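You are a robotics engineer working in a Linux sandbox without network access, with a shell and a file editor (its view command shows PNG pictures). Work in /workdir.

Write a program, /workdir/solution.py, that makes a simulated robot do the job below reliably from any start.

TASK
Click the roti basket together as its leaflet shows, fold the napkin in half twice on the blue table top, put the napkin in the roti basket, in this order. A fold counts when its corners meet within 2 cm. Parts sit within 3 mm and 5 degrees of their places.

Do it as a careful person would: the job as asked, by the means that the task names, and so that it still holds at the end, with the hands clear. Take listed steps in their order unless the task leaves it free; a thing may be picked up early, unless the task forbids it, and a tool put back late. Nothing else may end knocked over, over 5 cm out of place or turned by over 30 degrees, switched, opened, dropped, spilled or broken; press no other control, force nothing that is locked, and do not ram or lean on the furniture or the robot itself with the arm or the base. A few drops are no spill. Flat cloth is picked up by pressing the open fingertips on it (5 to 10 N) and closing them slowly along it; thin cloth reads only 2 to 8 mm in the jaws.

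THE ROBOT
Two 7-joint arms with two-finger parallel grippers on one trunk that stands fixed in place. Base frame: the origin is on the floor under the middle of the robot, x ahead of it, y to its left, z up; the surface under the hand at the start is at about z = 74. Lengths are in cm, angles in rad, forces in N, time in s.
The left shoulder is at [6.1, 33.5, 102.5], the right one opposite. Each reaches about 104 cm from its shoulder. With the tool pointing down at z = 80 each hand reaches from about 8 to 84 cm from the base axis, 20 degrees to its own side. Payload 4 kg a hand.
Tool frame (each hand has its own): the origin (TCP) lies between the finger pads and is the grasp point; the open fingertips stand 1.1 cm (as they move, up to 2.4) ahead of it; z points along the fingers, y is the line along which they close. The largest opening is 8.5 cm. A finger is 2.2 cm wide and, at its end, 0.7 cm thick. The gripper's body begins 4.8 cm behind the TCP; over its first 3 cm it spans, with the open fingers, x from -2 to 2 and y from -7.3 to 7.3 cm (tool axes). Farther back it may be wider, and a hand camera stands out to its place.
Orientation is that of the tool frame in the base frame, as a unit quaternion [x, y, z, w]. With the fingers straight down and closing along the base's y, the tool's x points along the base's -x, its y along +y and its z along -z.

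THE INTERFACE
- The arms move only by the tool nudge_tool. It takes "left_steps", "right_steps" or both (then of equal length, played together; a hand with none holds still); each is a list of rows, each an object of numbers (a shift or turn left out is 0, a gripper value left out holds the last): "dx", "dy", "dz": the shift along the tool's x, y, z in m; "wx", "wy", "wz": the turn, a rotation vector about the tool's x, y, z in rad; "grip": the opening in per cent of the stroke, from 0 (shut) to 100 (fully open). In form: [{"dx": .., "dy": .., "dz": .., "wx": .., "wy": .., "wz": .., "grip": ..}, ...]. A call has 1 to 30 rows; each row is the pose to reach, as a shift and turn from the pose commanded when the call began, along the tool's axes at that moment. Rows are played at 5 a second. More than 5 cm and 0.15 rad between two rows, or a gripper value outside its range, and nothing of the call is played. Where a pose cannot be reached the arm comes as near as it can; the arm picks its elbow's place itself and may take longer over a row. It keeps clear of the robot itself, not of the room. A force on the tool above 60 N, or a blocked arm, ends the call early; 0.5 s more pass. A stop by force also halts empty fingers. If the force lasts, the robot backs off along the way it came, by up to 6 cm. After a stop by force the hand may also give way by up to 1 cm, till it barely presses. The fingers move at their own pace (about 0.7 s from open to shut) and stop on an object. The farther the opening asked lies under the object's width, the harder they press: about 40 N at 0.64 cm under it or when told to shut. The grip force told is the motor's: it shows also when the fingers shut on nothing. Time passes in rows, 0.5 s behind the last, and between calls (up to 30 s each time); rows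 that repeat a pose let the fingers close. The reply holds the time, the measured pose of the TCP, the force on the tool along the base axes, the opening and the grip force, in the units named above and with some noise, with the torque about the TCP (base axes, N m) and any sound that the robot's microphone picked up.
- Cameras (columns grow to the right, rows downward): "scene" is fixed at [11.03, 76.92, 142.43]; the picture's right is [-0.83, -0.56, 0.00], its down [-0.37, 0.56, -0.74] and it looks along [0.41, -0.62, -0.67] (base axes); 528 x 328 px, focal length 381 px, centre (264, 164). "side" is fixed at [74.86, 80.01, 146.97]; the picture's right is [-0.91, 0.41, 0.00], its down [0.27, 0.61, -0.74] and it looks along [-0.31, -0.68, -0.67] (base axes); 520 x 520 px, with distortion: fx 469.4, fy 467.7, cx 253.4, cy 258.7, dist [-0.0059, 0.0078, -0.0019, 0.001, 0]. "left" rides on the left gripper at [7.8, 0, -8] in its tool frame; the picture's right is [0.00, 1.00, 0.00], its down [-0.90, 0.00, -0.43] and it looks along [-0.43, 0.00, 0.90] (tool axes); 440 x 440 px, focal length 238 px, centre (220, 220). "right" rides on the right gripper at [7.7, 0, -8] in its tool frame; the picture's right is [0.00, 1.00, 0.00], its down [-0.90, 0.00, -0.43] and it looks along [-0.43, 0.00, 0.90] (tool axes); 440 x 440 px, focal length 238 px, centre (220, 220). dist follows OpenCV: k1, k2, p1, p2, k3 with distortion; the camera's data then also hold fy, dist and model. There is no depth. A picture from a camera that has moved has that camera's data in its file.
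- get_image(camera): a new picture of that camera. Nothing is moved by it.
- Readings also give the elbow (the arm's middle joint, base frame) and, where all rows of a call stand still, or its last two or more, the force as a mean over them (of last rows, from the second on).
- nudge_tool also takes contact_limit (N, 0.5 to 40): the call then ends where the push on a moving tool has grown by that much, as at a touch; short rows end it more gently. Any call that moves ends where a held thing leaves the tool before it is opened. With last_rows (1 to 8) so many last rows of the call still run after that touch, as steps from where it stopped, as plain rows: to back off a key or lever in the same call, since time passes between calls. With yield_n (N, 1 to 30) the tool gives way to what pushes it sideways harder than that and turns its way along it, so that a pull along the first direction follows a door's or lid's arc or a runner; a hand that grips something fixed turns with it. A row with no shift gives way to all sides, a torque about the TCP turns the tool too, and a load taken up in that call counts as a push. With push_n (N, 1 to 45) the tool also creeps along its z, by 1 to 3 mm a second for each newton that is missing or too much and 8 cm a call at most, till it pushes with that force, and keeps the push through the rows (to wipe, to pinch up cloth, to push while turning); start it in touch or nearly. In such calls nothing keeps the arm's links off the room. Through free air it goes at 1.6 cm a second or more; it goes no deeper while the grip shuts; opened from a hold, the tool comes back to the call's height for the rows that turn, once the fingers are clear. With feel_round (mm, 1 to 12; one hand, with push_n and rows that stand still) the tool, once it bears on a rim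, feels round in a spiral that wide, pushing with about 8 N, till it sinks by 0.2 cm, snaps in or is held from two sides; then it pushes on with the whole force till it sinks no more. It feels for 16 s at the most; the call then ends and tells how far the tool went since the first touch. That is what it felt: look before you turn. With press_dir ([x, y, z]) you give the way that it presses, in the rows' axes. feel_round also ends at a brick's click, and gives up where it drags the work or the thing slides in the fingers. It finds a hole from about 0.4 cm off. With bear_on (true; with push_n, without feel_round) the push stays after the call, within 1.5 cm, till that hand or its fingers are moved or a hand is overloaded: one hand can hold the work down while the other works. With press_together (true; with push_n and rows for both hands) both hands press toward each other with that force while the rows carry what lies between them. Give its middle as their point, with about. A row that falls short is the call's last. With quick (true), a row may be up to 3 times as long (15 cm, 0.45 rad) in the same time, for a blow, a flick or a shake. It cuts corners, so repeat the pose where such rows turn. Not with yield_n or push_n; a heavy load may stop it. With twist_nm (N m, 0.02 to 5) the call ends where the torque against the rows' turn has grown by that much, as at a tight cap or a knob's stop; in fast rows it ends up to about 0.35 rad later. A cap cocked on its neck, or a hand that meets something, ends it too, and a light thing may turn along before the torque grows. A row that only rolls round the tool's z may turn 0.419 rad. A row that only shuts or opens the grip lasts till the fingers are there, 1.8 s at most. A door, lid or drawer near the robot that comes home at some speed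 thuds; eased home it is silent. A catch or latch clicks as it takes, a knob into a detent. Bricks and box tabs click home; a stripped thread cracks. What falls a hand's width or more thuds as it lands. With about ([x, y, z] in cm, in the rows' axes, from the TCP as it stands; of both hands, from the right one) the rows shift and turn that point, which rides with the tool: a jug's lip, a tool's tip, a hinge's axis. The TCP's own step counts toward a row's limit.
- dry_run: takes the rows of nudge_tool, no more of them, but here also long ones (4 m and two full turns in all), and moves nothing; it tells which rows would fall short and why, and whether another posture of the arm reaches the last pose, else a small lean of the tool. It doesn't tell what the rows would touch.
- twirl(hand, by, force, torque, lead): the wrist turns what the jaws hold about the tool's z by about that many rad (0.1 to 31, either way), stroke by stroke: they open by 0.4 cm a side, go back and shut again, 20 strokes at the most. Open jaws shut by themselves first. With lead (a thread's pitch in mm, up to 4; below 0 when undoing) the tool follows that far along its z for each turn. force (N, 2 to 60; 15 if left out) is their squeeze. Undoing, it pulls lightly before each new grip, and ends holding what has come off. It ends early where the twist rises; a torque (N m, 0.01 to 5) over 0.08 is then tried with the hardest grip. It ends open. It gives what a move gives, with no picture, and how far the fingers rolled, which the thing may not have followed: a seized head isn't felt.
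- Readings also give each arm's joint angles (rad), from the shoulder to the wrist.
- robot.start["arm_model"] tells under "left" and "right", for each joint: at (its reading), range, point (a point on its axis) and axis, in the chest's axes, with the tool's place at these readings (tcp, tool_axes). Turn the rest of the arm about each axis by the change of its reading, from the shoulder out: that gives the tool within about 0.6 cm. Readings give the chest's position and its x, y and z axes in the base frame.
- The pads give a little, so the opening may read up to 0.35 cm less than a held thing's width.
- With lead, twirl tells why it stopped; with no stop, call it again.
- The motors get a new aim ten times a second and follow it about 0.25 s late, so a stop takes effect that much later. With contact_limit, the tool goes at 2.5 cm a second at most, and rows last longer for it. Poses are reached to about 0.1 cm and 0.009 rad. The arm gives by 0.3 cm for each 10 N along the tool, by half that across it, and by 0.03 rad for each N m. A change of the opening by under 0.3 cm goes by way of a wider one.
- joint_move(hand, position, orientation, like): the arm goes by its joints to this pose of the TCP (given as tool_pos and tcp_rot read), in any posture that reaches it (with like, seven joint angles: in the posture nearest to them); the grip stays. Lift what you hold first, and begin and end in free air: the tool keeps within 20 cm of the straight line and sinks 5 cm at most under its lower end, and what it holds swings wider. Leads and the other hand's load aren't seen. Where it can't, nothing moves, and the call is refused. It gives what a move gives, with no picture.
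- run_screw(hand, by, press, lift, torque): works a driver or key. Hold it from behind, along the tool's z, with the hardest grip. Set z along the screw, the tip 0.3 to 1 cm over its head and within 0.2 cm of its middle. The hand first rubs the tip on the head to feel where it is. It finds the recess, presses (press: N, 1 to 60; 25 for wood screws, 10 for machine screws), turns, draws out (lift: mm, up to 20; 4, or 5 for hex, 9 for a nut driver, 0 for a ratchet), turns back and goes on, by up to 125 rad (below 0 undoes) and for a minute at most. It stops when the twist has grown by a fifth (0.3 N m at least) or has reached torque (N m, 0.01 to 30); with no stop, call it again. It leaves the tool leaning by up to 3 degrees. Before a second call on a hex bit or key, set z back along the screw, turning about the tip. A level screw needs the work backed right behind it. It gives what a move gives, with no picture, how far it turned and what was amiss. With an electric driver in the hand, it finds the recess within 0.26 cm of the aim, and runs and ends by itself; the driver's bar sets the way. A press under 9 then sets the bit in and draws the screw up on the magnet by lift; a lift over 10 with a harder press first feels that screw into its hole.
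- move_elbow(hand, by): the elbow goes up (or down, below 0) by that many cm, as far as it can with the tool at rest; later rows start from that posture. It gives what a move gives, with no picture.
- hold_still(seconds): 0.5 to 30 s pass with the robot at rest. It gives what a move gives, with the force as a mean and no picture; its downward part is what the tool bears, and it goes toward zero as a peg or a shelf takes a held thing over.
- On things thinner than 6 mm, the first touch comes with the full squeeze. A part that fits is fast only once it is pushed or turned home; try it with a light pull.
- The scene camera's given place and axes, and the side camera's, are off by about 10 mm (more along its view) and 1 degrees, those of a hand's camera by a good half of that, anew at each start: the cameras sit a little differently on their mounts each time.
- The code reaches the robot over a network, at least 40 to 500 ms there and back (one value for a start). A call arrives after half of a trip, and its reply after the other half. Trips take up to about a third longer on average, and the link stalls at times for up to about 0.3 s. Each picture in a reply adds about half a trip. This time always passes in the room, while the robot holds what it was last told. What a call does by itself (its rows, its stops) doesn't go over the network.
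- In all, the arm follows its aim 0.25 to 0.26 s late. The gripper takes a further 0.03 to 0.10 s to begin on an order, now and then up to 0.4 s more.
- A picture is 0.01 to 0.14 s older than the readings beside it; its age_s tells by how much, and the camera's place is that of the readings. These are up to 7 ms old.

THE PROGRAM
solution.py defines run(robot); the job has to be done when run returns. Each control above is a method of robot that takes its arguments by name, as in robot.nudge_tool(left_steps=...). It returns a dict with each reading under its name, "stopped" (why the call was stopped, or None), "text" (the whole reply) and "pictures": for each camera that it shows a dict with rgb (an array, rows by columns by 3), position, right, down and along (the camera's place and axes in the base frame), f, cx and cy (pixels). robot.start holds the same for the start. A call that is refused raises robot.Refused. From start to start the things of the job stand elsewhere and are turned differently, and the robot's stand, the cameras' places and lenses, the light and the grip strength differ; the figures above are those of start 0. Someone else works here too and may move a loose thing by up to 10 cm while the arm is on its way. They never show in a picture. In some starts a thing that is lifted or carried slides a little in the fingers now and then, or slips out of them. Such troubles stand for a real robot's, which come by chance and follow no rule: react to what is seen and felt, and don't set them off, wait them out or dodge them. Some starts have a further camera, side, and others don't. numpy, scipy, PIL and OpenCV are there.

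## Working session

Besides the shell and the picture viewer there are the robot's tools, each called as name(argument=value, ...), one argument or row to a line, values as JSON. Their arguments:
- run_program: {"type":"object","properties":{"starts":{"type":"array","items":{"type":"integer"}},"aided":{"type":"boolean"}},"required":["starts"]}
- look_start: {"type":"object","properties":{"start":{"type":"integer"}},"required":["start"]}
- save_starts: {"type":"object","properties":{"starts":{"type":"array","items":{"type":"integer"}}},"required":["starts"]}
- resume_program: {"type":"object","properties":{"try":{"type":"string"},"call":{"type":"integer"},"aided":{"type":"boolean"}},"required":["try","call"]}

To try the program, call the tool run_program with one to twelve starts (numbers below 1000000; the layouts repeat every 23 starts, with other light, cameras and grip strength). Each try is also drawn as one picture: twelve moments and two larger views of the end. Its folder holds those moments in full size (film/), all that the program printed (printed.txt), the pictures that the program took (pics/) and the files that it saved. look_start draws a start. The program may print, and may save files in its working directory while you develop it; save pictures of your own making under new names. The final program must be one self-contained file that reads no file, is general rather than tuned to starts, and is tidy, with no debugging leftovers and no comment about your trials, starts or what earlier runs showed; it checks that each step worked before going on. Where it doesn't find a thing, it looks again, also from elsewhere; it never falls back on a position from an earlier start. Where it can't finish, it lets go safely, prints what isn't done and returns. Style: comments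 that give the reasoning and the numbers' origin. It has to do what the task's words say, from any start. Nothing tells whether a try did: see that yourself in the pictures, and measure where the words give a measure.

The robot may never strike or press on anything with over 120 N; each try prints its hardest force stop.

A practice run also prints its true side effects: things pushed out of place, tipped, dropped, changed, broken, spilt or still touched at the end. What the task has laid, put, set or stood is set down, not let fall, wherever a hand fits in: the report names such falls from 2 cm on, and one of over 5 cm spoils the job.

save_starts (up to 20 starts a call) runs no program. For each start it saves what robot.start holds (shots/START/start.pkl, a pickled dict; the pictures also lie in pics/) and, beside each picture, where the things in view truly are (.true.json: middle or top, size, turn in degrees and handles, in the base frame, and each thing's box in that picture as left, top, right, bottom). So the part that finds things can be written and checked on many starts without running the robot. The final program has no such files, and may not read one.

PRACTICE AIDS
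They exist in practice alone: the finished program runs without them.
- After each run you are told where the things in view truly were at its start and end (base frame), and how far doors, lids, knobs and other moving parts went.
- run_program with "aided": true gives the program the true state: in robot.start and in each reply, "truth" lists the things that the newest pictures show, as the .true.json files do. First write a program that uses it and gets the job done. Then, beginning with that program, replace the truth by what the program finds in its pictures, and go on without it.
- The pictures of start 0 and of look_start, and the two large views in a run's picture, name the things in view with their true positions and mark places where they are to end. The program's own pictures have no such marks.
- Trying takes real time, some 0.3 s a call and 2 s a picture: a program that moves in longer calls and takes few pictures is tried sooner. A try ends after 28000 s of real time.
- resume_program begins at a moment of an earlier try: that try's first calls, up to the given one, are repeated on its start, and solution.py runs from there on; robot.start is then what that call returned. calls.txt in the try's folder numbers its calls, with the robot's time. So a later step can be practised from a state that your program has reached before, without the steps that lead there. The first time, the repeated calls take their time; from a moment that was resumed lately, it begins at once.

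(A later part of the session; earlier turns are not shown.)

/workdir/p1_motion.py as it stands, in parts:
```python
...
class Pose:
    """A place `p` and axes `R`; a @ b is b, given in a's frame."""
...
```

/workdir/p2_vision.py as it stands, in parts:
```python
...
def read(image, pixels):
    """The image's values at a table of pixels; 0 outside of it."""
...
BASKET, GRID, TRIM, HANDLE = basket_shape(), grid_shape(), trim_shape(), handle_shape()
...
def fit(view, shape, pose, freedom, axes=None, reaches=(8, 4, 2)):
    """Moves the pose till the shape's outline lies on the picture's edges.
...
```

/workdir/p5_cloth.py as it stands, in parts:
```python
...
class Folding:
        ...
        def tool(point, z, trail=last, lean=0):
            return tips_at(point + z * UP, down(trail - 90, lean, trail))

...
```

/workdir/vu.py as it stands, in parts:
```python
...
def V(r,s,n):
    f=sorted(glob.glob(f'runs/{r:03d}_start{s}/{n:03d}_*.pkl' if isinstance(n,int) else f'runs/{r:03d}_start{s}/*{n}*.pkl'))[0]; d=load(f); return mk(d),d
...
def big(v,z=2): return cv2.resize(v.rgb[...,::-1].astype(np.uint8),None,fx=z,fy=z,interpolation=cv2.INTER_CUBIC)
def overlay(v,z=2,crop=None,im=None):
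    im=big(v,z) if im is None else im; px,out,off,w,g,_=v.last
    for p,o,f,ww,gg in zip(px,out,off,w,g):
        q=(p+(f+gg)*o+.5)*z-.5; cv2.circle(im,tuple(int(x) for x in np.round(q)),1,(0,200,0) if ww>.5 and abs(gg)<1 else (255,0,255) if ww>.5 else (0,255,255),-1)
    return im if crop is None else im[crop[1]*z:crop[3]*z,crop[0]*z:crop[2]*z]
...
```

```bash
cd /workdir && cat vu.py; ls runs/055_start627 | grep -v pkl | sed -n '40,75p' | tr '\n' ' '; cat p2_vision.py
```

```text
# offline prelude for pkl files of dev2.py
import itertools,glob,pickle,sys,time,os
for f in('p1_motion.py','p2_vision.py','p3_scene.py','p4_basket.py','p5_cloth.py'): exec(open(f).read())
np.set_printoptions(precision=2,suppress=True,linewidth=200)
from mont import montage
def load(f): return pickle.load(open(f,'rb'))
SH={s.name:s for s in(BASKET,GRID,TRIM,HANDLE,HOLDER,NAPKIN,LEAFLET)}
NAME={'basket':'roti basket','grid':'steam grid','trim':'rim trim','handle':'basket handle'}
def tpose(t):
    n=t['name']; x,y,z=t['centre']
    dy,dz={'steam grid':(90,-0.05),'rim trim':(0,0.65),'basket handle':(90,2.05),'roti basket':(0,-2.25)}[n]
    return flat(x,y,t['yaw']+dy,z+dz)
def tru(d,name): return [t for t in d['truth'] if t['name']==name and 'centre' in t]
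def tool_of(d): h=d['cam']; return Pose(d['last'][h+'_tool_pos'],Rotation.from_quat(d['last'][h+'_tcp_rot']).as_matrix())
def mk(d): return View(d['pic'],Pose(*d['mount']),tool_of(d),d['last'][d['cam']+'_opening'])
def V(r,s,n):
    f=sorted(glob.glob(f'runs/{r:03d}_start{s}/{n:03d}_*.pkl' if isinstance(n,int) else f'runs/{r:03d}_start{s}/*{n}*.pkl'))[0]; d=load(f); return mk(d),d
def nums(P): return np.r_[P.p,np.degrees(Rotation.from_matrix(P.R).as_rotvec())]
def err(P,T): e=T.inverse()@P; return np.r_[e.p,wrap(e.yaw,180)]
def big(v,z=2): return cv2.resize(v.rgb[...,::-1].astype(np.uint8),None,fx=z,fy=z,interpolation=cv2.INTER_CUBIC)
def overlay(v,z=2,crop=None,im=None):
    im=big(v,z) if im is None else im; px,out,off,w,g,_=v.last
    for p,o,f,ww,gg in zip(px,out,off,w,g):
        q=(p+(f+gg)*o+.5)*z-.5; cv2.circle(im,tuple(int(x) for x in np.round(q)),1,(0,200,0) if ww>.5 and abs(gg)<1 else (255,0,255) if ww>.5 else (0,255,255),-1)
    return im if crop is None else im[crop[1]*z:crop[3]*z,crop[0]*z:crop[2]*z]
class FA:
    pass
def scene_of(d):
    s=Scene(FA()); s.near_edge,s.right_end=d['bounds']
    for n,v in d['loose'].items(): s.loose[SH[n]]=[Pose(*x) for x in v]
    s.seated=[(SH[n],Pose(*x)) for n,x in d['seated']]
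    return s
def heldpose(r,s,n):
    for f in sorted(glob.glob(f'runs/{r:03d}_start{s}/*_insert_*.pkl'))[::-1]:
        if int(os.path.basename(f)[:3])<=n and "held" in load(f):
            h=load(f)['held']; return SH[h[0]],Pose(*h[2])
040_insert_r.png 041_insert_r.png 042_in_r.png 043_approach_r.png 044_approach_r.png 045_pick_r.png 046_insert_r.png 047_insert_r.png 048_in_r.png 049_insert_r.png 050_insert_r.png 051_in_r.png 052_insert_r.png 053_insert_r.png 054_in_r.png 055_insert_r.png 056_find_basket_r.png 057_find_basket_r.png 058_insert_r.png 059_insert_r.png 060_in_r.png 061_approach_r.png 062_approach_r.png 063_move_basket_r.png 064_approach_l.png 065_approach_l.png 066_pick_l.png 067_insert_l.png 068_insert_l.png 069_in_l.png 070_approach_l.png 071_approach_l.png 072_pick_l.png 073_insert_l.png 074_insert_l.png 075_in_l.png 

# ------------------------------------------------------------------ pictures

def small_pose(numbers):
    """A shift in cm and a rotation vector in degrees."""
    axes = Rotation.from_rotvec(np.radians(numbers[3:])).as_matrix()
    return Pose(numbers[:3], axes)


def ramp(value, low, high):
    return np.clip((value - low) / (high - low), 0, 1)


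def read(image, pixels):
    """The image's values at a table of pixels; 0 outside of it."""
    table = np.clip(pixels, -9, 9999).astype(np.float32).reshape(-1, *pixels.shape[-2:])
    if not table.size:
        return np.zeros(pixels.shape[:-1])
    values = cv2.remap(image, table[..., 0], table[..., 1], cv2.INTER_LINEAR)
    return values.reshape(pixels.shape[:-1] + image.shape[2:])


def lattice(middle, half, cell):
    """Points of a level square about `middle`; rows run along x."""
    steps = np.arange(-round(half / cell), round(half / cell) + 1) * cell
    return middle + np.stack(np.broadcast_arrays(steps[:, None], steps, 0.0), -1)


def peak_offset(before, peak, after):
    return 0.5 * (before - after) / np.minimum(before - 2 * peak + after, -1e-9)


def largest_patch(mask):
    _, labels, stats, _ = cv2.connectedComponentsWithStats(mask.astype(np.uint8))
    if len(stats) < 2:
        return mask
    return labels == 1 + stats[1:, cv2.CC_STAT_AREA].argmax()


def colours(rgb):
    """Maps from 0 to 1 of the colours of the job's things. Ratios of channels
    do not change with the light's strength. Once the table top is balanced to
    a fixed blue, (R-G)/(R+G) is 0.53 on the basket and 0.2 at most elsewhere;
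    (B-R)/(B+R) is 0.24 on the table, -0.11 on cream parts, -0.33 on wood."""
    rgb = cv2.GaussianBlur(rgb, (0, 0), 0.6) + 2
    table = rgb[(rgb[..., 2] > 1.3 * rgb[..., 0]) & (rgb[..., 1] > 50)]
    if len(table) > 0.03 * rgb[..., 0].size:
        rgb *= [0.755, 1, 1.235] / np.median(table / table[:, 1:2], axis=0)
    r, g, b = cv2.split(rgb)
    blue = ramp((b - r) / (b + r), 0.03, 0.15) * ramp(g, 25, 40)
    red = ramp((r - g) / (r + g), 0.27, 0.43)
    tan = ramp((r - b) / (r + b), 0.18, 0.28) * (1 - red)
    pale = ramp(1 - blue - red - tan, 0, 1) * ramp(g, 60, 95)
    # Warm light turns a cream part nearly tan, and its shaded side is dim.
    cream = (1 - blue - red) * (1 - 0.7 * ramp((r - b) / (r + b), 0.24, 0.32)) * ramp(g, 30, 50)
    relief = np.tanh(8 * (g / cv2.GaussianBlur(g, (0, 0), 6) - 1))
    # In red light the napkin's checks vanish, and a trim or handle on it shows
    # brighter than its own shade. A grid's bars are too thin to count as rods.
    rod = ramp(r / cv2.GaussianBlur(r, (0, 0), 6), 1.0, 1.1) * (1 - blue - red)
    rod = cv2.GaussianBlur(cv2.erode(rod, cv2.getStructuringElement(cv2.MORPH_ELLIPSE, (5, 5))), (0, 0), 1.5)
    return dict(blue=blue, red=red, tan=tan, cream=cream, pale=pale, relief=relief, rod=rod)


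def fingers(opening):
    """Corners of the palm, the pads and the linkages in the tool's frame."""
    gap, tip = opening / 2, tip_ahead(opening)
    # Back from the tip, inner side, outer side, half width; from pictures.
    pad = [(0, gap, gap + 0.7, 1.1), (3.7, gap, gap + 1.1, 1.2)]
    linkage = [(3.7, gap + 0.3, gap + 1.2, 1.3), (4.9, gap + 0.4, gap + 3.2, 1.5),
               (8.6, 0.9, 6.6, 1.6)]
    palm = block((-2, 2), (-3, 3), (-7, -5.3))
    return [palm] + [np.array([(x, sign * y, tip - back) for back, *sides, half in body
                               for x in (-half, half) for y in sides])
                     for sign in (1, -1) for body in (pad, linkage)]


class View:
    """A hand camera's picture. `mount` sets the camera's told place right."""

    def __init__(self, picture, mount, tool, opening):
        self.rgb = picture["rgb"].astype(np.float32)
        self.focal = picture["f"]
        # The told centre counts from the picture's corner, OpenCV from the
        # middle of the first pixel.
        self.centre = np.array([picture["cx"], picture["cy"]]) - 0.5
        axes = np.column_stack([picture[k] for k in ("right", "down", "along")])
        self.told = Pose(picture["position"], Rotation.from_matrix(axes).as_matrix())
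        self.camera = self.told @ mount
        self.tool = tool
        self.clear = np.ones(self.rgb.shape[:2], np.float32)
        self.hide(fingers(opening), tool)
        self.colour = {name: seen * self.clear
                       for name, seen in colours(self.rgb).items()}

    def project(self, points):
        local = self.camera.local(points)
        depth = np.maximum(local[..., 2:], 1e-3)
        return local[..., :2] / depth * self.focal + self.centre

    def cast(self, pixels, z):
        """Where the rays through the pixels meet the level z."""
        slope = (pixels - self.centre) / self.focal
        rays = np.insert(slope, 2, 1.0, axis=-1) @ self.camera.R.T
        return self.camera.p + rays * ((z - self.camera.p[2]) / rays[..., 2:])

    def sample(self, image, points):
        return read(image, self.project(points))

    def hull(self, points):
        """The corners, in order, of a convex body's picture: their numbers and
        pixels. A body that reaches behind the camera has none."""
        if self.camera.local(points)[:, 2].min() < 1:
            return np.zeros(0, int), np.zeros((0, 2))
        pixels = self.project(points)
        order = cv2.convexHull(pixels.astype(np.float32), returnPoints=False)[:, 0]
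        return order, pixels[order]

    def hide(self, bodies, pose):
        """Marks the picture of a thing as no use for what lies behind it."""
        for body in bodies:
            corners = self.hull(pose.point(body))[1].round().astype(np.int32)
            if len(corners):
                cv2.fillConvexPoly(self.clear, corners, 0)
                cv2.polylines(self.clear, [corners], True, 0, 3)


# -------------------------------------------------------------------- shapes

class Shape:
    """How a thing looks, in its own frame; sizes are measured in pictures.

    rest: height of the origin when the thing stands on the table.
    size: half its length, half its width, and its top over the origin.
    sure: the least score and support (see search and fit) of a true sight.
    marks: (colour, weight, points on one level), to find it by.
    bodies: corners of its convex pieces, to measure it by. They have `colour`.
    backdrop: further pieces, whose own edges are no use.
    yaws: the turns that it may have."""

    def __init__(self, name, rest, size, sure, marks, bodies=(), colour=None,
                 backdrop=(), yaws=range(0, 180, 3)):
        self.name, self.rest, self.sure, self.marks = name, rest, sure, marks
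        self.yaws = yaws
        self.half, self.top = size[:2], size[2]
        self.bodies, self.colour, self.backdrop = bodies, colour, backdrop
        self.box = block((-size[0], size[0]), (-size[1], size[1]), (-rest, self.top))


def spread(xs, ys, z=0.0):
    return np.array([(x, y, z) for x in xs for y in ys], float)


def frame(half_x, half_y, z, step=0.7):
    """Points round a rectangle."""
    points = []
    for way in (0, 90, 180, 270):
        depth, half = (half_y, half_x) if way % 180 else (half_x, half_y)
        count = round(2 * half / step)
        for along in half * ((2 * np.arange(count) + 1) / count - 1):
            points.append(depth * heading(way) + along * heading(way + 90) + z * UP)
    return np.array(points)


def block(xs, ys, zs, bevel=0.0):
    """Corners of a box between these bounds, its edges bevelled."""
    corners = np.array(list(itertools.product(xs, ys, zs)), float)
    inward = bevel * np.sign(corners.mean(0) - corners)
    return np.vstack([corners + inward * way for way in 1 - np.eye(3)]) if bevel else corners


def ring(middle, radius, axes=np.eye(3)):
    return Pose(middle, axes).point([radius * heading(a) for a in range(0, 360, 15)])


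def post(x, y, radius, zs):
    return np.vstack([ring([x, y, z], radius) for z in zs])


def basket_shape():
    """Origin under the floor's middle, x to a wall with sockets."""
    sockets = spread((-10.9, 10.9), (-3.2, 3.2), 4.5)
    rings = np.vstack([sockets + 0.5 * heading(a) for a in range(0, 360, 60)])
    marks = [("red", 1.3, spread((-10.1, 10.1), np.arange(-10, 10.1, 0.5), 4.5)),
             ("red", 0.3, rings), ("red", -0.3, rings[:, [1, 0, 2]]),
             ("red", -0.6, frame(10.9, 10.9, 4.5)), ("red", -0.6, frame(10.9, 10.9, 0))]
    bodies = [post(x, y, 0.8, (2.8, 4.5)) for x, y, _ in sockets]
    bodies += [post(x, y, 0.3, (0, 4.48)) for x, y, _ in spread((-10.1, 10.1), (-10.1, 10.1))]
    # The walls come in pieces, as some of them may be behind the camera.
    pieces = [(flat(0, 0, way, 0), (y - 2.2, y + 2.2))
              for way in range(0, 360, 90) for y in range(-8, 9, 4)]
    bodies += [side.point(block((10, 10.31), ys, (0, 4.5), 0.09)) for side, ys in pieces]
    floor = [side.point(block((9.3, 10.2), ys, (0, 0.1))) for side, ys in pieces]
    return Shape("basket", 0.0, (11.7, 10.4, 4.5), (0.55, 0.4), marks, bodies, "red", floor)


def grid_shape():
    """Origin on the plate's top, x along it. It has 15 by 7 holes, a fin on
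    top, and a rail under each outer row of holes."""
    along, across = np.arange(-7, 8) * 1.262, np.arange(-3, 4) * 1.274
    holes = spread(along, across[1:-1])
    holes = holes[(abs(holes[:, 0]) > 3) | (holes[:, 1] != 0)]
    crossings = spread(along[1:] - 0.63, across[1:] - 0.64)
    marks = [("relief", 0.35, crossings), ("relief", -0.35, holes),
             ("pale", 0.3, frame(9.5, 4.5, 0)), ("pale", -0.3, frame(10.4, 5.4, 0))]
    xs, ys = (np.r_[-end, np.add.outer(middles, (-0.33, 0.33)).ravel(), end]
              for end, middles in ((9.77, along), (4.78, across)))
    bodies = [block(bar, ys[[0, -1]], (0, 0)) for bar in xs.reshape(-1, 2)]
    bodies += [block(xs[[0, -1]], bar, (0, 0)) for bar in ys.reshape(-1, 2)]
    bodies.append(block((-2.2, 2.2), (-0.2, 0.2), (0, 0.9)))
    rails = [block((-9.5, 9.5), (y - 0.3, y + 0.3), (-0.8, 0)) for y in (-3.85, 3.85)]
    return Shape("grid", 0.8, (9.8, 4.8, 0.9), (0.6, 0.2), marks, bodies, "pale", rails)


def trim_shape():
    """Origin on the top, x along it. It is a channel, open below."""
    along, across = np.arange(-8.2, 8.3, 0.2), (-0.3, 0, 0.3)
    top, beside = spread(along, across, -0.3), spread(along, (-1.5, 1.5), -0.3)
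    marks = [("pale", 0.6, top), ("tan", -0.5, top), ("blue", 0.4, beside),
             ("red", 0.4, beside), ("pale", -0.3, beside),
             ("pale", -0.2, spread((-9.2, -8.9, 8.9, 9.2), across, -0.3))]
    bodies = [block((-8.5, 8.5), (-0.6, 0.6), (-0.6, 0.02), 0.08)]
    bodies += [block((-8.5, 8.5), (0.2 * lip, 0.59 * lip), (-1.3, -0.3)) for lip in (-1, 1)]
    return Shape("trim", 1.3, (8.5, 0.6, 0), (0.75, 0.7), marks, bodies, "cream")


def handle_shape():
    """Origin on the bar's axis, x along it; it rests in its holder. Each leg
    ends in a collar and a peg."""
    centre = np.array([1.8, 0, -1.42])
    bend = [turn([0, 1, 0], a) for a in range(90, 181, 15)]
    rings = [ring([0, 0, 0], 0.51, bend[0]), ring([3.22, 0, -3.4], 0.51)]
    rings[1:1] = [ring(centre - 1.42 * axes[:, 0], 0.51, axes) for axes in bend]
    half = [np.vstack(pair) for pair in zip(rings, rings[1:])]
    half += [post(3.22, 0, 0.7, (-3.34, -3.57)),
             np.vstack([post(3.22, 0, 0.42, (-3.5, -4.68)), ring([3.22, 0, -4.97], 0.1)])]
    bodies = half + [body * [-1, 1, 1] for body in half]
    return Shape("handle", 5.25, (3.9, 0.7, 0.5), (0, 0.4), [], bodies, "cream")


def fallen_trim_shape():
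    """A trim on whatever it has fallen on."""
    along = np.arange(-8.1, 8.2, 0.3)
    marks = [("rod", 1, spread(along, [0], -0.5)),
             ("rod", -0.3, spread(along, (-1.2, 1.2), -0.5))]
    return Shape("trim", 1.3, (8.5, 0.6, 0), (0.78, 0), marks)


def lying_handle_shape():
    """A handle on its side. Origin between the straight pieces of its legs,
    x along them."""
    bend = [(-0.73, 1.8, 0) + 1.42 * heading(a) for a in range(95, 180, 15)]
    half = np.vstack([spread([-2.15], np.arange(0.2, 1.9, 0.4)), bend,
                      spread(np.arange(-0.65, 2.4, 0.4), [3.22])])
    marks = [("rod", 1, np.vstack([half, half * [1, -1, 1]])),
             ("rod", -0.5, spread((-1, 0, 1, 2), np.arange(-2, 2.1, 0.5)))]
    return Shape("handle", 0.65, (2.8, 3.9, 0.7), (0.56, 0), marks, yaws=range(0, 360, 6))


def holder_shape():
    """The wooden block that the handles stand in; origin on its top, x along
    their bars."""
    marks = [("tan", 0.75, spread(np.arange(-3.8, 3.9, 0.4), (-5.6, -1.5, 0, 1.5, 5.6))),
             ("blue", 0.35, frame(5.2, 6.9, 0)), ("tan", -0.75, frame(5.2, 6.9, 0)),
             ("blue", -0.35, frame(3.9, 5.6, 0))]
    return Shape("holder", 0.8, (4.3, 6.0, 0), (0.7, 0), marks)


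def napkin_shape():
    inside = spread(*[np.arange(-13.5, 14, 0.75)] * 2)
    marks = [("tan", 0.7, inside), ("pale", 0.3, inside), ("blue", -0.6, frame(14, 14, 0)),
             ("blue", 0.6, frame(16, 16, 0)), ("tan", -0.6, frame(16, 16, 0))]
    return Shape("napkin", 0.1, (15.2, 15.2, 0), (0.5, 0), marks)


def leaflet_shape():
    """The board that faces the robot and leans back by 36 degrees; origin in
    the middle of its foot, x along the foot, and the board toward -y. In front
    of it is the table or the napkin."""
    along = np.arange(-20.5, 21, 0.5)
    foot, front = spread(along, [-0.5], 0.7), spread(along, (0.7, 1.4, 2.1))
    marks = [("pale", 0.5, foot), ("tan", -0.7, foot),
             ("blue", 0.4, front), ("tan", 0.7, front), ("pale", -0.1, front)]
    for z in (1, 4):
        board = spread(along, [-0.73 * z], z)
        marks += [("blue", -0.3, board), ("tan", -0.3, board),
                  ("pale", -0.15, spread((-22.5, -21.7, 21.7, 22.5), [-0.73 * z], z))]
    return Shape("leaflet", 0.0, (21, 0, 26.5), (0.5, 0), marks, yaws=range(63, 120, 3))


BASKET, GRID, TRIM, HANDLE = basket_shape(), grid_shape(), trim_shape(), handle_shape()
HOLDER, NAPKIN, LEAFLET = holder_shape(), napkin_shape(), leaflet_shape()
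LYING = lying_handle_shape()
# A grid lands fin up, a trim mostly upright, a handle on its side.
FALLEN = {GRID: GRID, TRIM: fallen_trim_shape(), HANDLE: LYING}


# ------------------------------------------------------------------- finding

def search(view, shape, middle, half, count=1, floor=TABLE):
    """The level poses within `half` of `middle` where the shape's marks fit
    best, each with its score, which is about 1 for a clear sight."""
    cell = 0.2 if max(shape.half) < 11 else 0.3
    size = int(max(np.hypot(*points.T[:2]).max() for *_, points in shape.marks) / cell) + 2
    half = round(half / cell) * cell
    maps = [view.sample(view.colour[colour], lattice(
        at_height(middle, floor + shape.rest + points[0, 2]), half + size * cell, cell))
        for colour, _, points in shape.marks]
    best, yaws = -9.0, 0.0
    for yaw in shape.yaws:
        score = 0
        for seen, (_, weight, points) in zip(maps, shape.marks):
            cells = np.round((points @ turn(UP, yaw).T)[:, :2] / cell).astype(int)
            kernel = np.zeros((2 * size + 1,) * 2, np.float32)
            np.add.at(kernel, tuple(cells.T + size), weight / len(points))
            score = score + cv2.matchTemplate(seen, kernel, cv2.TM_CCORR)
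        best, yaws = np.maximum(score, best), np.where(score > best, yaw, yaws)
    places, found = lattice(middle, half, cell), []
    for _ in range(count):
        at = np.unravel_index(best.argmax(), best.shape)
        pose = flat(*places[at][:2], yaws[at], floor + shape.rest)
        found.append((best[at], pose))
        taken = np.multiply(shape.half, (1.6, 1)) + 1.5
        best[(abs(pose.local(places)[..., :2]) < taken).all(-1)] = -9
    return found


def settle(views, shape, pose):
    """Shifts and tilts a level pose till the shape's marks fit best in all the
    views, by keeping the best of many random changes. Returns score and pose."""
    def axes(numbers):
        return Rotation.from_euler("xyz", numbers[..., 3:], degrees=True).as_matrix()

    def scores(numbers):
        total = 0
        for colour, weight, points in shape.marks:
            places = numbers[:, None, :3] + points @ axes(numbers).transpose(0, 2, 1)
            seen = [view.sample(view.colour[colour], places) for view in views]
            total = total + weight * np.mean(seen, (0, 2))
        return total

    chance = np.random.default_rng(0)
    best = np.array([[*pose.p, 0, 0, pose.yaw]])
    reach = np.array([1, 1, 1, 12 * (shape.half[1] > 1), 6, 4])   # a rod's roll doesn't show
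    for shrink in np.linspace(1, 0.3, 24):
        changes = reach * chance.normal(size=(150, 6)) * chance.choice([0, 0.1, 0.3, 1], (150, 6))
        # A grid also fits fairly when it is one row of holes off.
        jumps = spread(*[(-1.27, 0, 1.27)] * 2) @ axes(best[0]).T
        tries = np.vstack([best, chance.choice(best, 150) + shrink * changes,
                           best[0] + np.pad(jumps, ((0, 0), (0, 3)))])
        tries = tries[tries[:, 2] > TABLE + shape.rest - 0.3]
        best = tries[np.argsort(-scores(tries))[:12]]
    return scores(best)[0], Rough(best[0, :3], axes(best[0]))


def silhouette(view, shape, pose):
    """Points on the thing's outline, one in three pixels: in its own frame, in
    the picture, and the picture's direction out of the thing at each."""
    solid, sides = np.zeros_like(view.clear), [np.zeros((0, 10))]
    for number, body in enumerate([*shape.bodies, *shape.backdrop]):
        order, corners = view.hull(pose.point(body))
        if len(order):
            cv2.fillConvexPoly(solid, np.round(16 * corners).astype(np.int32), 1, shift=4)
        if number < len(shape.bodies):
            start = np.hstack([body[order], corners])
            sides.append(np.hstack([start, np.roll(start, -1, 0) - start]))
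    sides = np.vstack(sides)
    lengths = np.linalg.norm(sides[:, 8:], axis=1)
    ends = np.cumsum(lengths)
    way = np.arange(1.5, lengths.sum(), 3)
    side = np.searchsorted(ends, way)
    points = sides[side, :3] + sides[side, 5:8] * (1 - (ends[side] - way) / lengths[side])[:, None]
    pixels = view.project(pose.point(points))
    out = sides[side, :7:-1] * [1, -1] / lengths[side, None]
    keep = (read(solid, pixels + 2 * out) < 0.3) & (read(view.clear, pixels) > 0.99)
    view.ids = (side[keep], (1 - (ends[side] - way) / lengths[side])[keep], sides)  #DEV
    return points[keep], pixels[keep], out[keep]


def find_edges(view, colour, pixels, out, reach):
    """How far out from each pixel the colour ends, and how clearly. The colour
    tells which step in the picture is the edge; the step's steepest place,
    which blur does not shift, tells where it is."""
    offsets = np.arange(-reach - 2.5, reach + 2.6, 0.5)
    lines = pixels[:, None] + offsets[:, None] * out[:, None]
    rgb, own = read(view.rgb, lines), read(view.colour[colour], lines)
    slope = np.linalg.norm(rgb[:, 2:] - rgb[:, :-2], axis=-1)
    before, here, after = slope[:, 3:-5], slope[:, 4:-4], slope[:, 5:-3]
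    clearly = (own[:, :-10] - own[:, 10:]) * read(view.clear, lines)[:, 10:]
    clearly *= ramp(here, 4, 16) * (here >= before) * (here >= after)
    offsets = offsets[5:-5]
    column = (clearly * np.sqrt(here) * (1 - 0.4 * (offsets / reach) ** 2)).argmax(1)
    at = np.arange(len(pixels)), column
    fine = np.clip(peak_offset(before[at], here[at], after[at]), -1, 1)
    return offsets[column] + 0.5 * fine, ramp(clearly[at], 0.2, 0.7)


def fit(view, shape, pose, freedom, axes=None, reaches=(8, 4, 2)):
    """Moves the pose till the shape's outline lies on the picture's edges.
    `freedom` is how far it may be off along and about `axes`, or its own.
    Returns it with its support: the share of the outline that met an edge."""
    pivot = Pose(pose.p, pose.R if axes is None else axes)
    inner = pivot.inverse() @ pose

    def moved(numbers):
        return pivot @ small_pose(numbers[:6] * freedom) @ inner

    def gaps(numbers):
        # Blur and light swell or shrink the whole outline by about 0.25 pixels.
        return np.sum(view.project(moved(numbers).point(points)) * out, 1) + 0.25 * numbers[6] - goal

    def misses(numbers):
        # Stray edges count little. All edges together weigh as much as 40
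        # good to 0.3 pixels, since neighbours share their errors.
        soft = np.arcsinh(gaps(numbers) / (0.2 * reach)) * 0.2 * reach
        return np.r_[soft / 0.3 * np.sqrt(40 * weight / (weight.sum() + 20)), numbers]

    numbers = np.zeros(7)
    for reach in reaches:
        points, pixels, out = silhouette(view, shape, moved(numbers))
        if len(points) < 10:
            return pose, 0.0
        offset, weight = find_edges(view, shape.colour, pixels, out, reach)
        goal = np.sum(pixels * out, 1) + offset
        numbers = least_squares(misses, numbers, max_nfev=12).x
    # The few points on a thin thing's ends count as much as its long sides.
    met = weight * (abs(gaps(numbers)) < 1.2)
    quarter = np.round(np.arctan2(*out.T) / (np.pi / 2)) % 4
    view.last = (pixels, out, offset, weight, gaps(numbers), points)  #DEV
    return moved(numbers), np.mean([met[quarter == q].mean() for q in set(quarter)])


def table_bounds(views):
    """The blue top's near edge (x) and right end (y)."""
    points = lattice(np.array([65, 0, TABLE]), 90, 0.5)
    blue = np.max([view.sample(view.colour["blue"], points) for view in views], 0)
    top = points[largest_patch(blue > 0.7)]
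    if len(top) < 2000:
        raise Trouble("the blue table top is not in sight")
    return np.percentile(top[:, :2], 0.2, axis=0)


# --------------------------------------------------------------- calibration

def match_checks(views, pairs, middle, slack):
    """Pixels that show the same spot of the napkin in two views, as rows of
    (view, view, pixel, pixel); sought within `slack` mm of each other."""
    cell, half = 0.1, 14
    points = lattice(middle, 15, cell)
    maps, usable = [], []
    for view in views:
        checks = np.log(view.sample(view.rgb, points)[..., 2] + 10)
        maps.append(cv2.GaussianBlur(checks, (0, 0), 1) - cv2.GaussianBlur(checks, (0, 0), 6))
        cloth = view.sample(view.colour["tan"] + view.colour["pale"], points) > 0.5
        usable.append(cv2.erode(cloth.astype(np.uint8), np.ones((2 * half + 13,) * 2),
                                borderValue=0))
    rim = half + slack
    spots = np.arange(rim, len(points) - rim, 20)
    rows = []
    for (i, j), a, b in itertools.product(pairs, spots, spots):
        if not (usable[i][a, b] and usable[j][a, b]):
            continue
        likeness = cv2.matchTemplate(
            maps[j][a - rim:a + rim + 1, b - rim:b + rim + 1],
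            maps[i][a - half:a + half + 1, b - half:b + half + 1], cv2.TM_CCOEFF_NORMED)
        u, w = np.unravel_index(likeness.argmax(), likeness.shape)
        if likeness[u, w] > 0.8 and 0 < min(u, w) and max(u, w) < 2 * slack:
            shift = np.array([u - slack + peak_offset(*likeness[u - 1:u + 2, w]),
                              w - slack + peak_offset(*likeness[u, w - 1:w + 2]), 0])
            rows.append((i, j, *views[i].project(points[a, b]),
                         *views[j].project(points[a, b] + cell * shift)))
    return np.array(rows).reshape(-1, 6)


def fit_mount(views, middle):
    """The camera's error on its mount, as the one that makes all views of the
    flat, checked napkin agree; None if they don't. The checks repeat every
    3 cm, so views from like sides come first, and several depths are tried."""
    def misses(numbers):
        ends = np.zeros((2, len(rows), 3))
        for k, view in enumerate(views):
            view.camera = view.told @ small_pose(numbers)
            for end in (0, 1):
                own = rows[:, end] == k
                ends[end, own] = view.cast(rows[own, 2 + 2 * end:4 + 2 * end], middle[2])
        return np.r_[(ends[0] - ends[1])[:, :2].ravel(), 0.03 * numbers]

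    pairs = list(itertools.combinations(range(len(views)), 2))
    alike = [(i, j) for i, j in pairs if views[i].told.R[:, 0] @ views[j].told.R[:, 0] > 0.3]
    for depth in (0, -1.2, 1.2):
        numbers, rows = np.array([0, 0, depth, 0, 0, 0.0]), np.zeros((0, 6))
        for some, slack in ((alike, 14), (pairs, 12), (pairs, 6), (pairs, 3)):
            misses(numbers)
            rows = match_checks(views, some, middle, slack)
            numbers = least_squares(misses, numbers, loss="cauchy",
                                    f_scale=0.3 if slack > 10 else 0.03).x
        print("   cal", len(rows), [round(float(np.mean(abs(misses(numbers)) < x)), 2) for x in (0.02, 0.04, 0.07)])  #DEV
        if np.sum(abs(misses(numbers)) < 0.07) > max(1.35 * len(rows), 700):
            return small_pose(numbers)
    return None
```

```bash
cd /workdir && cat > t70.py <<'E'
exec(open('vu.py').read())
ims=[]
for n in (45,46,47,55):
    v,d=V(55,627,n)
    if 'held' in d:
        P=v.camera@Pose(*d['held'][1]); P,s=fit(v,TRIM,P,[0.05,0.03,0.05,0.3,0.5,0.3],v.tool.R,(4,2)); print(n,s); ims.append(overlay(v,2))
    else: ims.append(big(v))
cv2.imwrite('v.png',np.vstack([np.hstack(ims[:2]),np.hstack(ims[2:])]))
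E
python t70.py
```

```text
46 0.47417727
55 0.45775247
```

View /workdir/v.png

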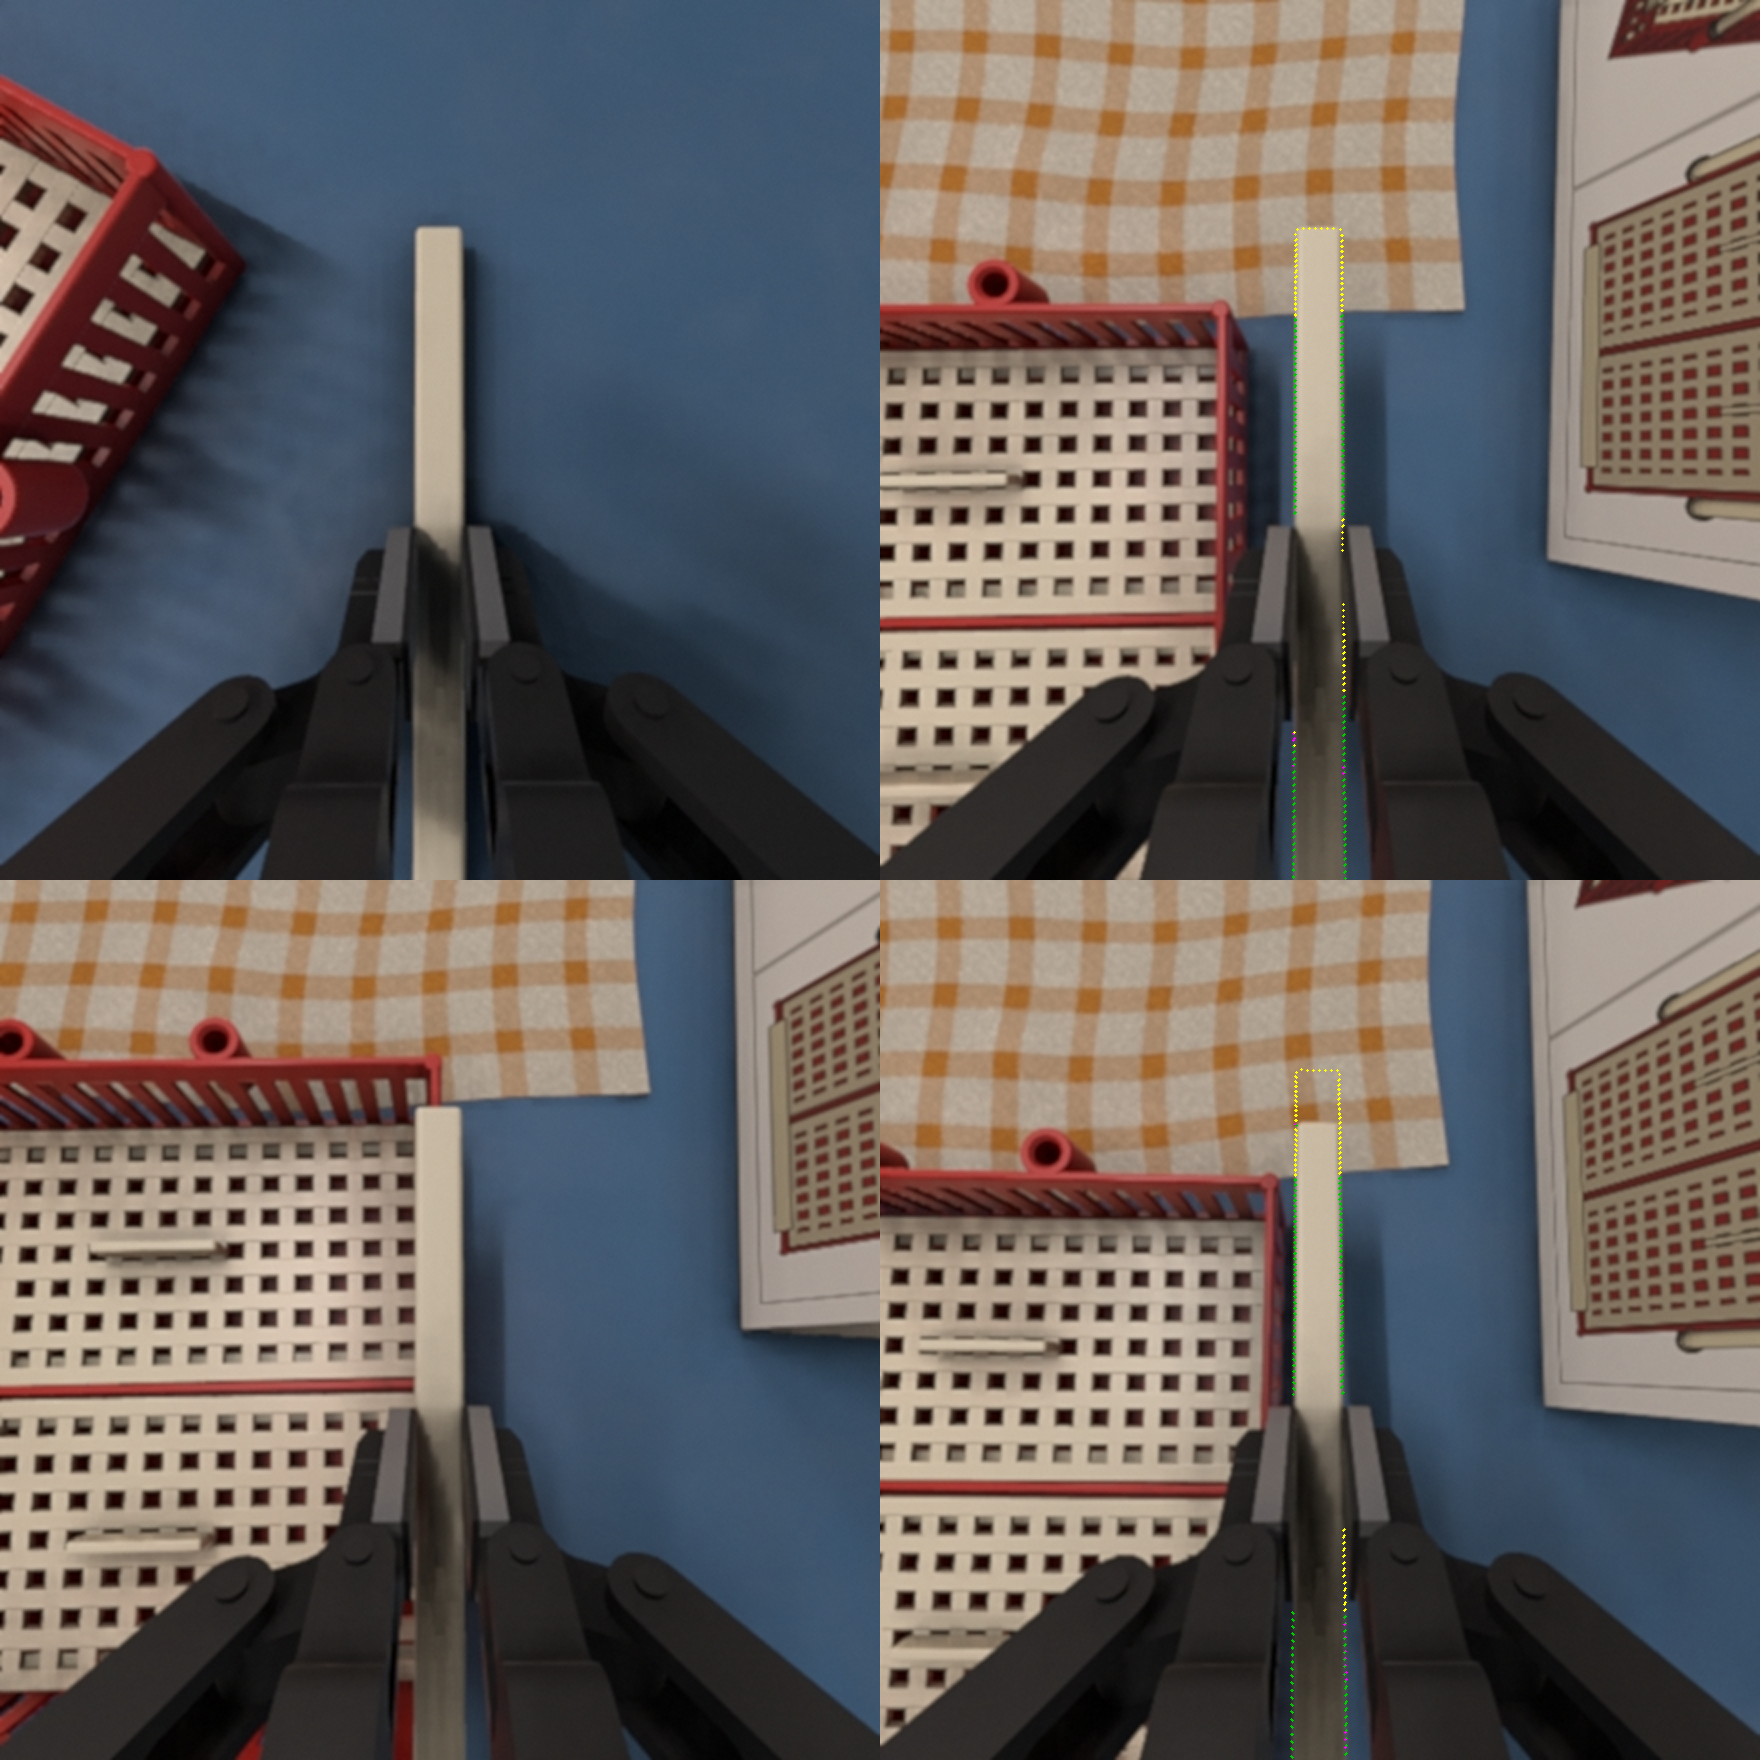

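```bash
cd /workdir && for r in 050 051 052 053 054 055; do for d in runs/${r}_start*; do s=${d##*start}; l=$(grep -h '^NAP pinch' $d/log.txt 2>/dev/null| head -1 | sed 's/.*top/top/; s/\(d \[[ 0-9.]\{11\}\).*op/\1] op/'); f=$(grep -h '^NAP fold1' $d/log.txt 2>/dev/null | head -1 | sed 's/.*top/top/; s/\(d \[[ 0-9.]\{11\}\).*op.*/\1]/'); [ -n "$l" ] && echo "$r $s L$((s%23)) $l | $f"; done; done; ls runs/055_start627 | grep -v pkl | sed -n '76,100p' | tr '\n' ' '
```

```text
050 108 L16 top 75.6 d [26.66 27.35] op [0.22, 0.22] | 
050 131 L16 top 75.6 d [26.76 26.75] op [0.18, 0.14] | 
050 154 L16 top 75.6 d [26.74 27.04] op [0.19, 0.17] | 
050 177 L16 top 75.6 d [26.64 27.14] op [0.22, 0.24] | 
050 200 L16 top 75.6 d [26.85 27.34] op [0.64, 0.6] | 
050 223 L16 top 75.5 d [26.39 26.99] op [0.21, 0.21] | 
050 246 L16 top 75.6 d [26.84 26.74] op [0.18, 0.18] | 
050 269 L16 top 75.6 d [26.52 27.32] op [0.21, 0.22] | 
050 292 L16 top 75.5 d [26.45 26.76] op [0.2, 0.18] | 
050 39 L16 top 75.6 d [26.66 26.76] op [0.19, 0.2] | 
050 62 L16 top 75.6 d [26.53 27.32] op [0.19, 0.19] | 
050 85 L16 top 75.6 d [26.54 27.33] op [0.22, 0.21] | 
052 401 L10 top 75.5 d [26.82 26.72] op [0.16, 0.14] | top 76.0 d [ 0.51  0.35]
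052 402 L11 top 75.6 d [26.48 26.99] op [0.18, 0.21] | top 76.1 d [ 0.64  0.37]
052 403 L12 top 75.6 d [26.42 27.32] op [0.18, 0.14] | top 76.3 d [ 0.68  0.37]
052 404 L13 top 75.5 d [26.6  26.71] op [0.49, 0.2] | top 76.2 d [ 0.65  0.35]
052 405 L14 top 75.6 d [26.4  27.1 ] op [0.19, 0.22] | top 76.2 d [ 0.64  0.36]
052 406 L15 top 75.6 d [26.71 26.81] op [0.21, 0.18] | top 76.2 d [ 0.65  0.3 ]
052 407 L16 top 75.6 d [26.51 27.42] op [0.19, 0.15] | top 76.1 d [ 0.68  0.22]
052 408 L17 top 75.6 d [26.51 26.91] op [0.16, 0.15] | top 76.2 d [ 0.64  0.33]
052 409 L18 top 75.6 d [26.61 27.31] op [0.19, 0.22] | top 76.2 d [ 0.59  0.37]
052 410 L19 top 75.6 d [26.81 27.21] op [0.19, 0.17] | top 76.0 d [ 0.68  0.37]
052 411 L20 top 75.6 d [26.72 26.92] op [0.17, 0.2] | top 76.2 d [ 0.68  0.28]
053 504 L21 top 75.6 d [26.72 27.32] op [0.2, 0.19] | top 76.1 d [ 0.64  0.33]
053 505 L22 top 75.6 d [26.72 26.72] op [0.24, 0.17] | top 76.2 d [ 0.64  0.37]
053 506 L0 top 75.6 d [26.61 26.71] op [0.18, 0.21] | top 76.2 d [ 0.75  0.54]
053 507 L1 top 76.1 d [26.7  24.6 ] op [0.14, 0.16] | top 76.5 d [ 1.77  1.57]
053 508 L2 top 75.6 d [26.61 27.01] op [0.21, 0.2] | top 76.1 d [ 0.73  0.46]
053 509 L3 top 75.6 d [26.71 26.81] op [0.21, 0.17] | top 76.2 d [ 0.57  0.37]
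053 510 L4 top 75.6 d [26.42 27.32] op [0.16, 0.16] | top 76.1 d [ 0.77  0.41]
053 511 L5 top 75.5 d [26.9  26.9 ] op [0.18, 0.21] | top 76.1 d [ 0.68  0.37]
053 512 L6 top 75.6 d [26.7  26.8 ] op [0.19, 0.19] | top 76.2 d [ 0.64  0.41]
053 513 L7 top 75.6 d [26.55 27.25] op [0.2, 0.2] | top 76.2 d [ 0.57  0.37]
053 514 L8 top 75.6 d [26.66 27.27] op [0.18, 0.17] | top 76.1 d [ 0.59  0.3 ]
053 515 L9 top 75.6 d [26.81 26.71] op [0.16, 0.2] | top 76.0 d [ 0.65  0.37]
054 553 L1 top 75.6 d [26.72 26.83] op [0.21, 0.21] | top 76.2 d [ 0.65  0.41]
054 568 L16 top 75.6 d [26.76 26.75] op [0.2, 0.19] | top 76.2 d [ 0.57  0.22]
054 576 L1 top 75.6 d [26.62 27.02] op [0.16, 0.16] | top 76.2 d [ 0.73  0.36]
054 591 L16 top 75.6 d [26.62 27.02] op [0.15, 0.15] | top 76.4 d [ 0.81  0.54]
054 599 L1 top 75.6 d [26.71 26.92] op [0.19, 0.16] | top 76.2 d [ 0.65  0.49]
054 614 L16 top 75.6 d [26.73 26.83] op [0.15, 0.16] | top 76.2 d [ 0.68  0.36]
054 620 L22 top 75.6 d [26.4  27.1 ] op [0.23, 0.21] | top 76.2 d [ 0.62  0.36]
054 621 L0 top 75.6 d [26.9  26.91] op [0.17, 0.22] | top 76.2 d [ 0.65  0.28]
054 622 L1 top 75.6 d [26.82 26.62] op [0.16, 0.17] | top 76.1 d [ 0.83  0.42]
054 623 L2 top 75.6 d [26.61 26.91] op [0.22, 0.19] | top 76.1 d [ 0.65  0.37]
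054 624 L3 top 75.6 d [26.41 26.91] op [0.19, 0.22] | top 76.1 d [ 0.68  0.41]
054 625 L4 top 75.6 d [26.62 27.32] op [0.21, 0.19] | top 76.0 d [ 0.68  0.37]
055 626 L5 top 75.6 d [26.7  27.  ] op [0.18, 0.22] | top 76.2 d [ 0.57  0.37]
055 627 L6 top 75.5 d [26.7  25.4 ] op [0.12, 0.15] | top 75.9 d [ 0.65  2.26]
055 628 L7 top 75.6 d [26.55 27.24] op [0.22, 0.21] | top 76.1 d [ 0.73  0.41]
055 629 L8 top 75.6 d [26.64 27.14] op [0.2, 0.15] | top 76.2 d [ 0.68  0.37]
055 630 L9 top 75.6 d [26.41 27.01] op [0.18, 0.17] | top 76.1 d [ 0.65  0.33]
055 631 L10 top 75.6 d [26.8  27.31] op [0.18, 0.19] | top 76.1 d [ 0.65  0.3 ]
055 632 L11 top 75.6 d [26.87 27.17] op [0.16, 0.15] | top 76.2 d [ 0.65  0.28]
055 633 L12 top 75.6 d [26.61 27.31] op [0.14, 0.18] | top 76.2 d [ 0.68  0.37]
055 634 L13 top 75.6 d [26.51 26.81] op [0.16, 0.18] | top 76.2 d [ 0.65  0.28]
055 635 L14 top 75.6 d [26.81 26.91] op [0.2, 0.24] | top 76.2 d [ 0.68  0.24]
055 636 L15 top 75.6 d [26.82 26.82] op [0.16, 0.16] | top 76.0 d [ 0.65  0.54]
055 637 L16 top 75.6 d [26.85 27.05] op [0.18, 0.2] | top 76.0 d [ 0.73  0.46]
076_look_down_r.png 077_pinch.png 078_carry.png 079_carry.png 080_fold1.png 081_carry.png 082_left_edge_r.png 083_carry.png 084_left_edge_r.png 085_fold2.png 086_look_down_r.png 087_look_down_r.png 088_look_down_r.png 089_pinch.png 090_tr.png 091_tr.png 092_tr.png 093_tr.png 094_tr.png 095_tr.png 096_tr.png 097_tr.png 098_tr.png 099_tr.png 100_look_down_r.png 
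```

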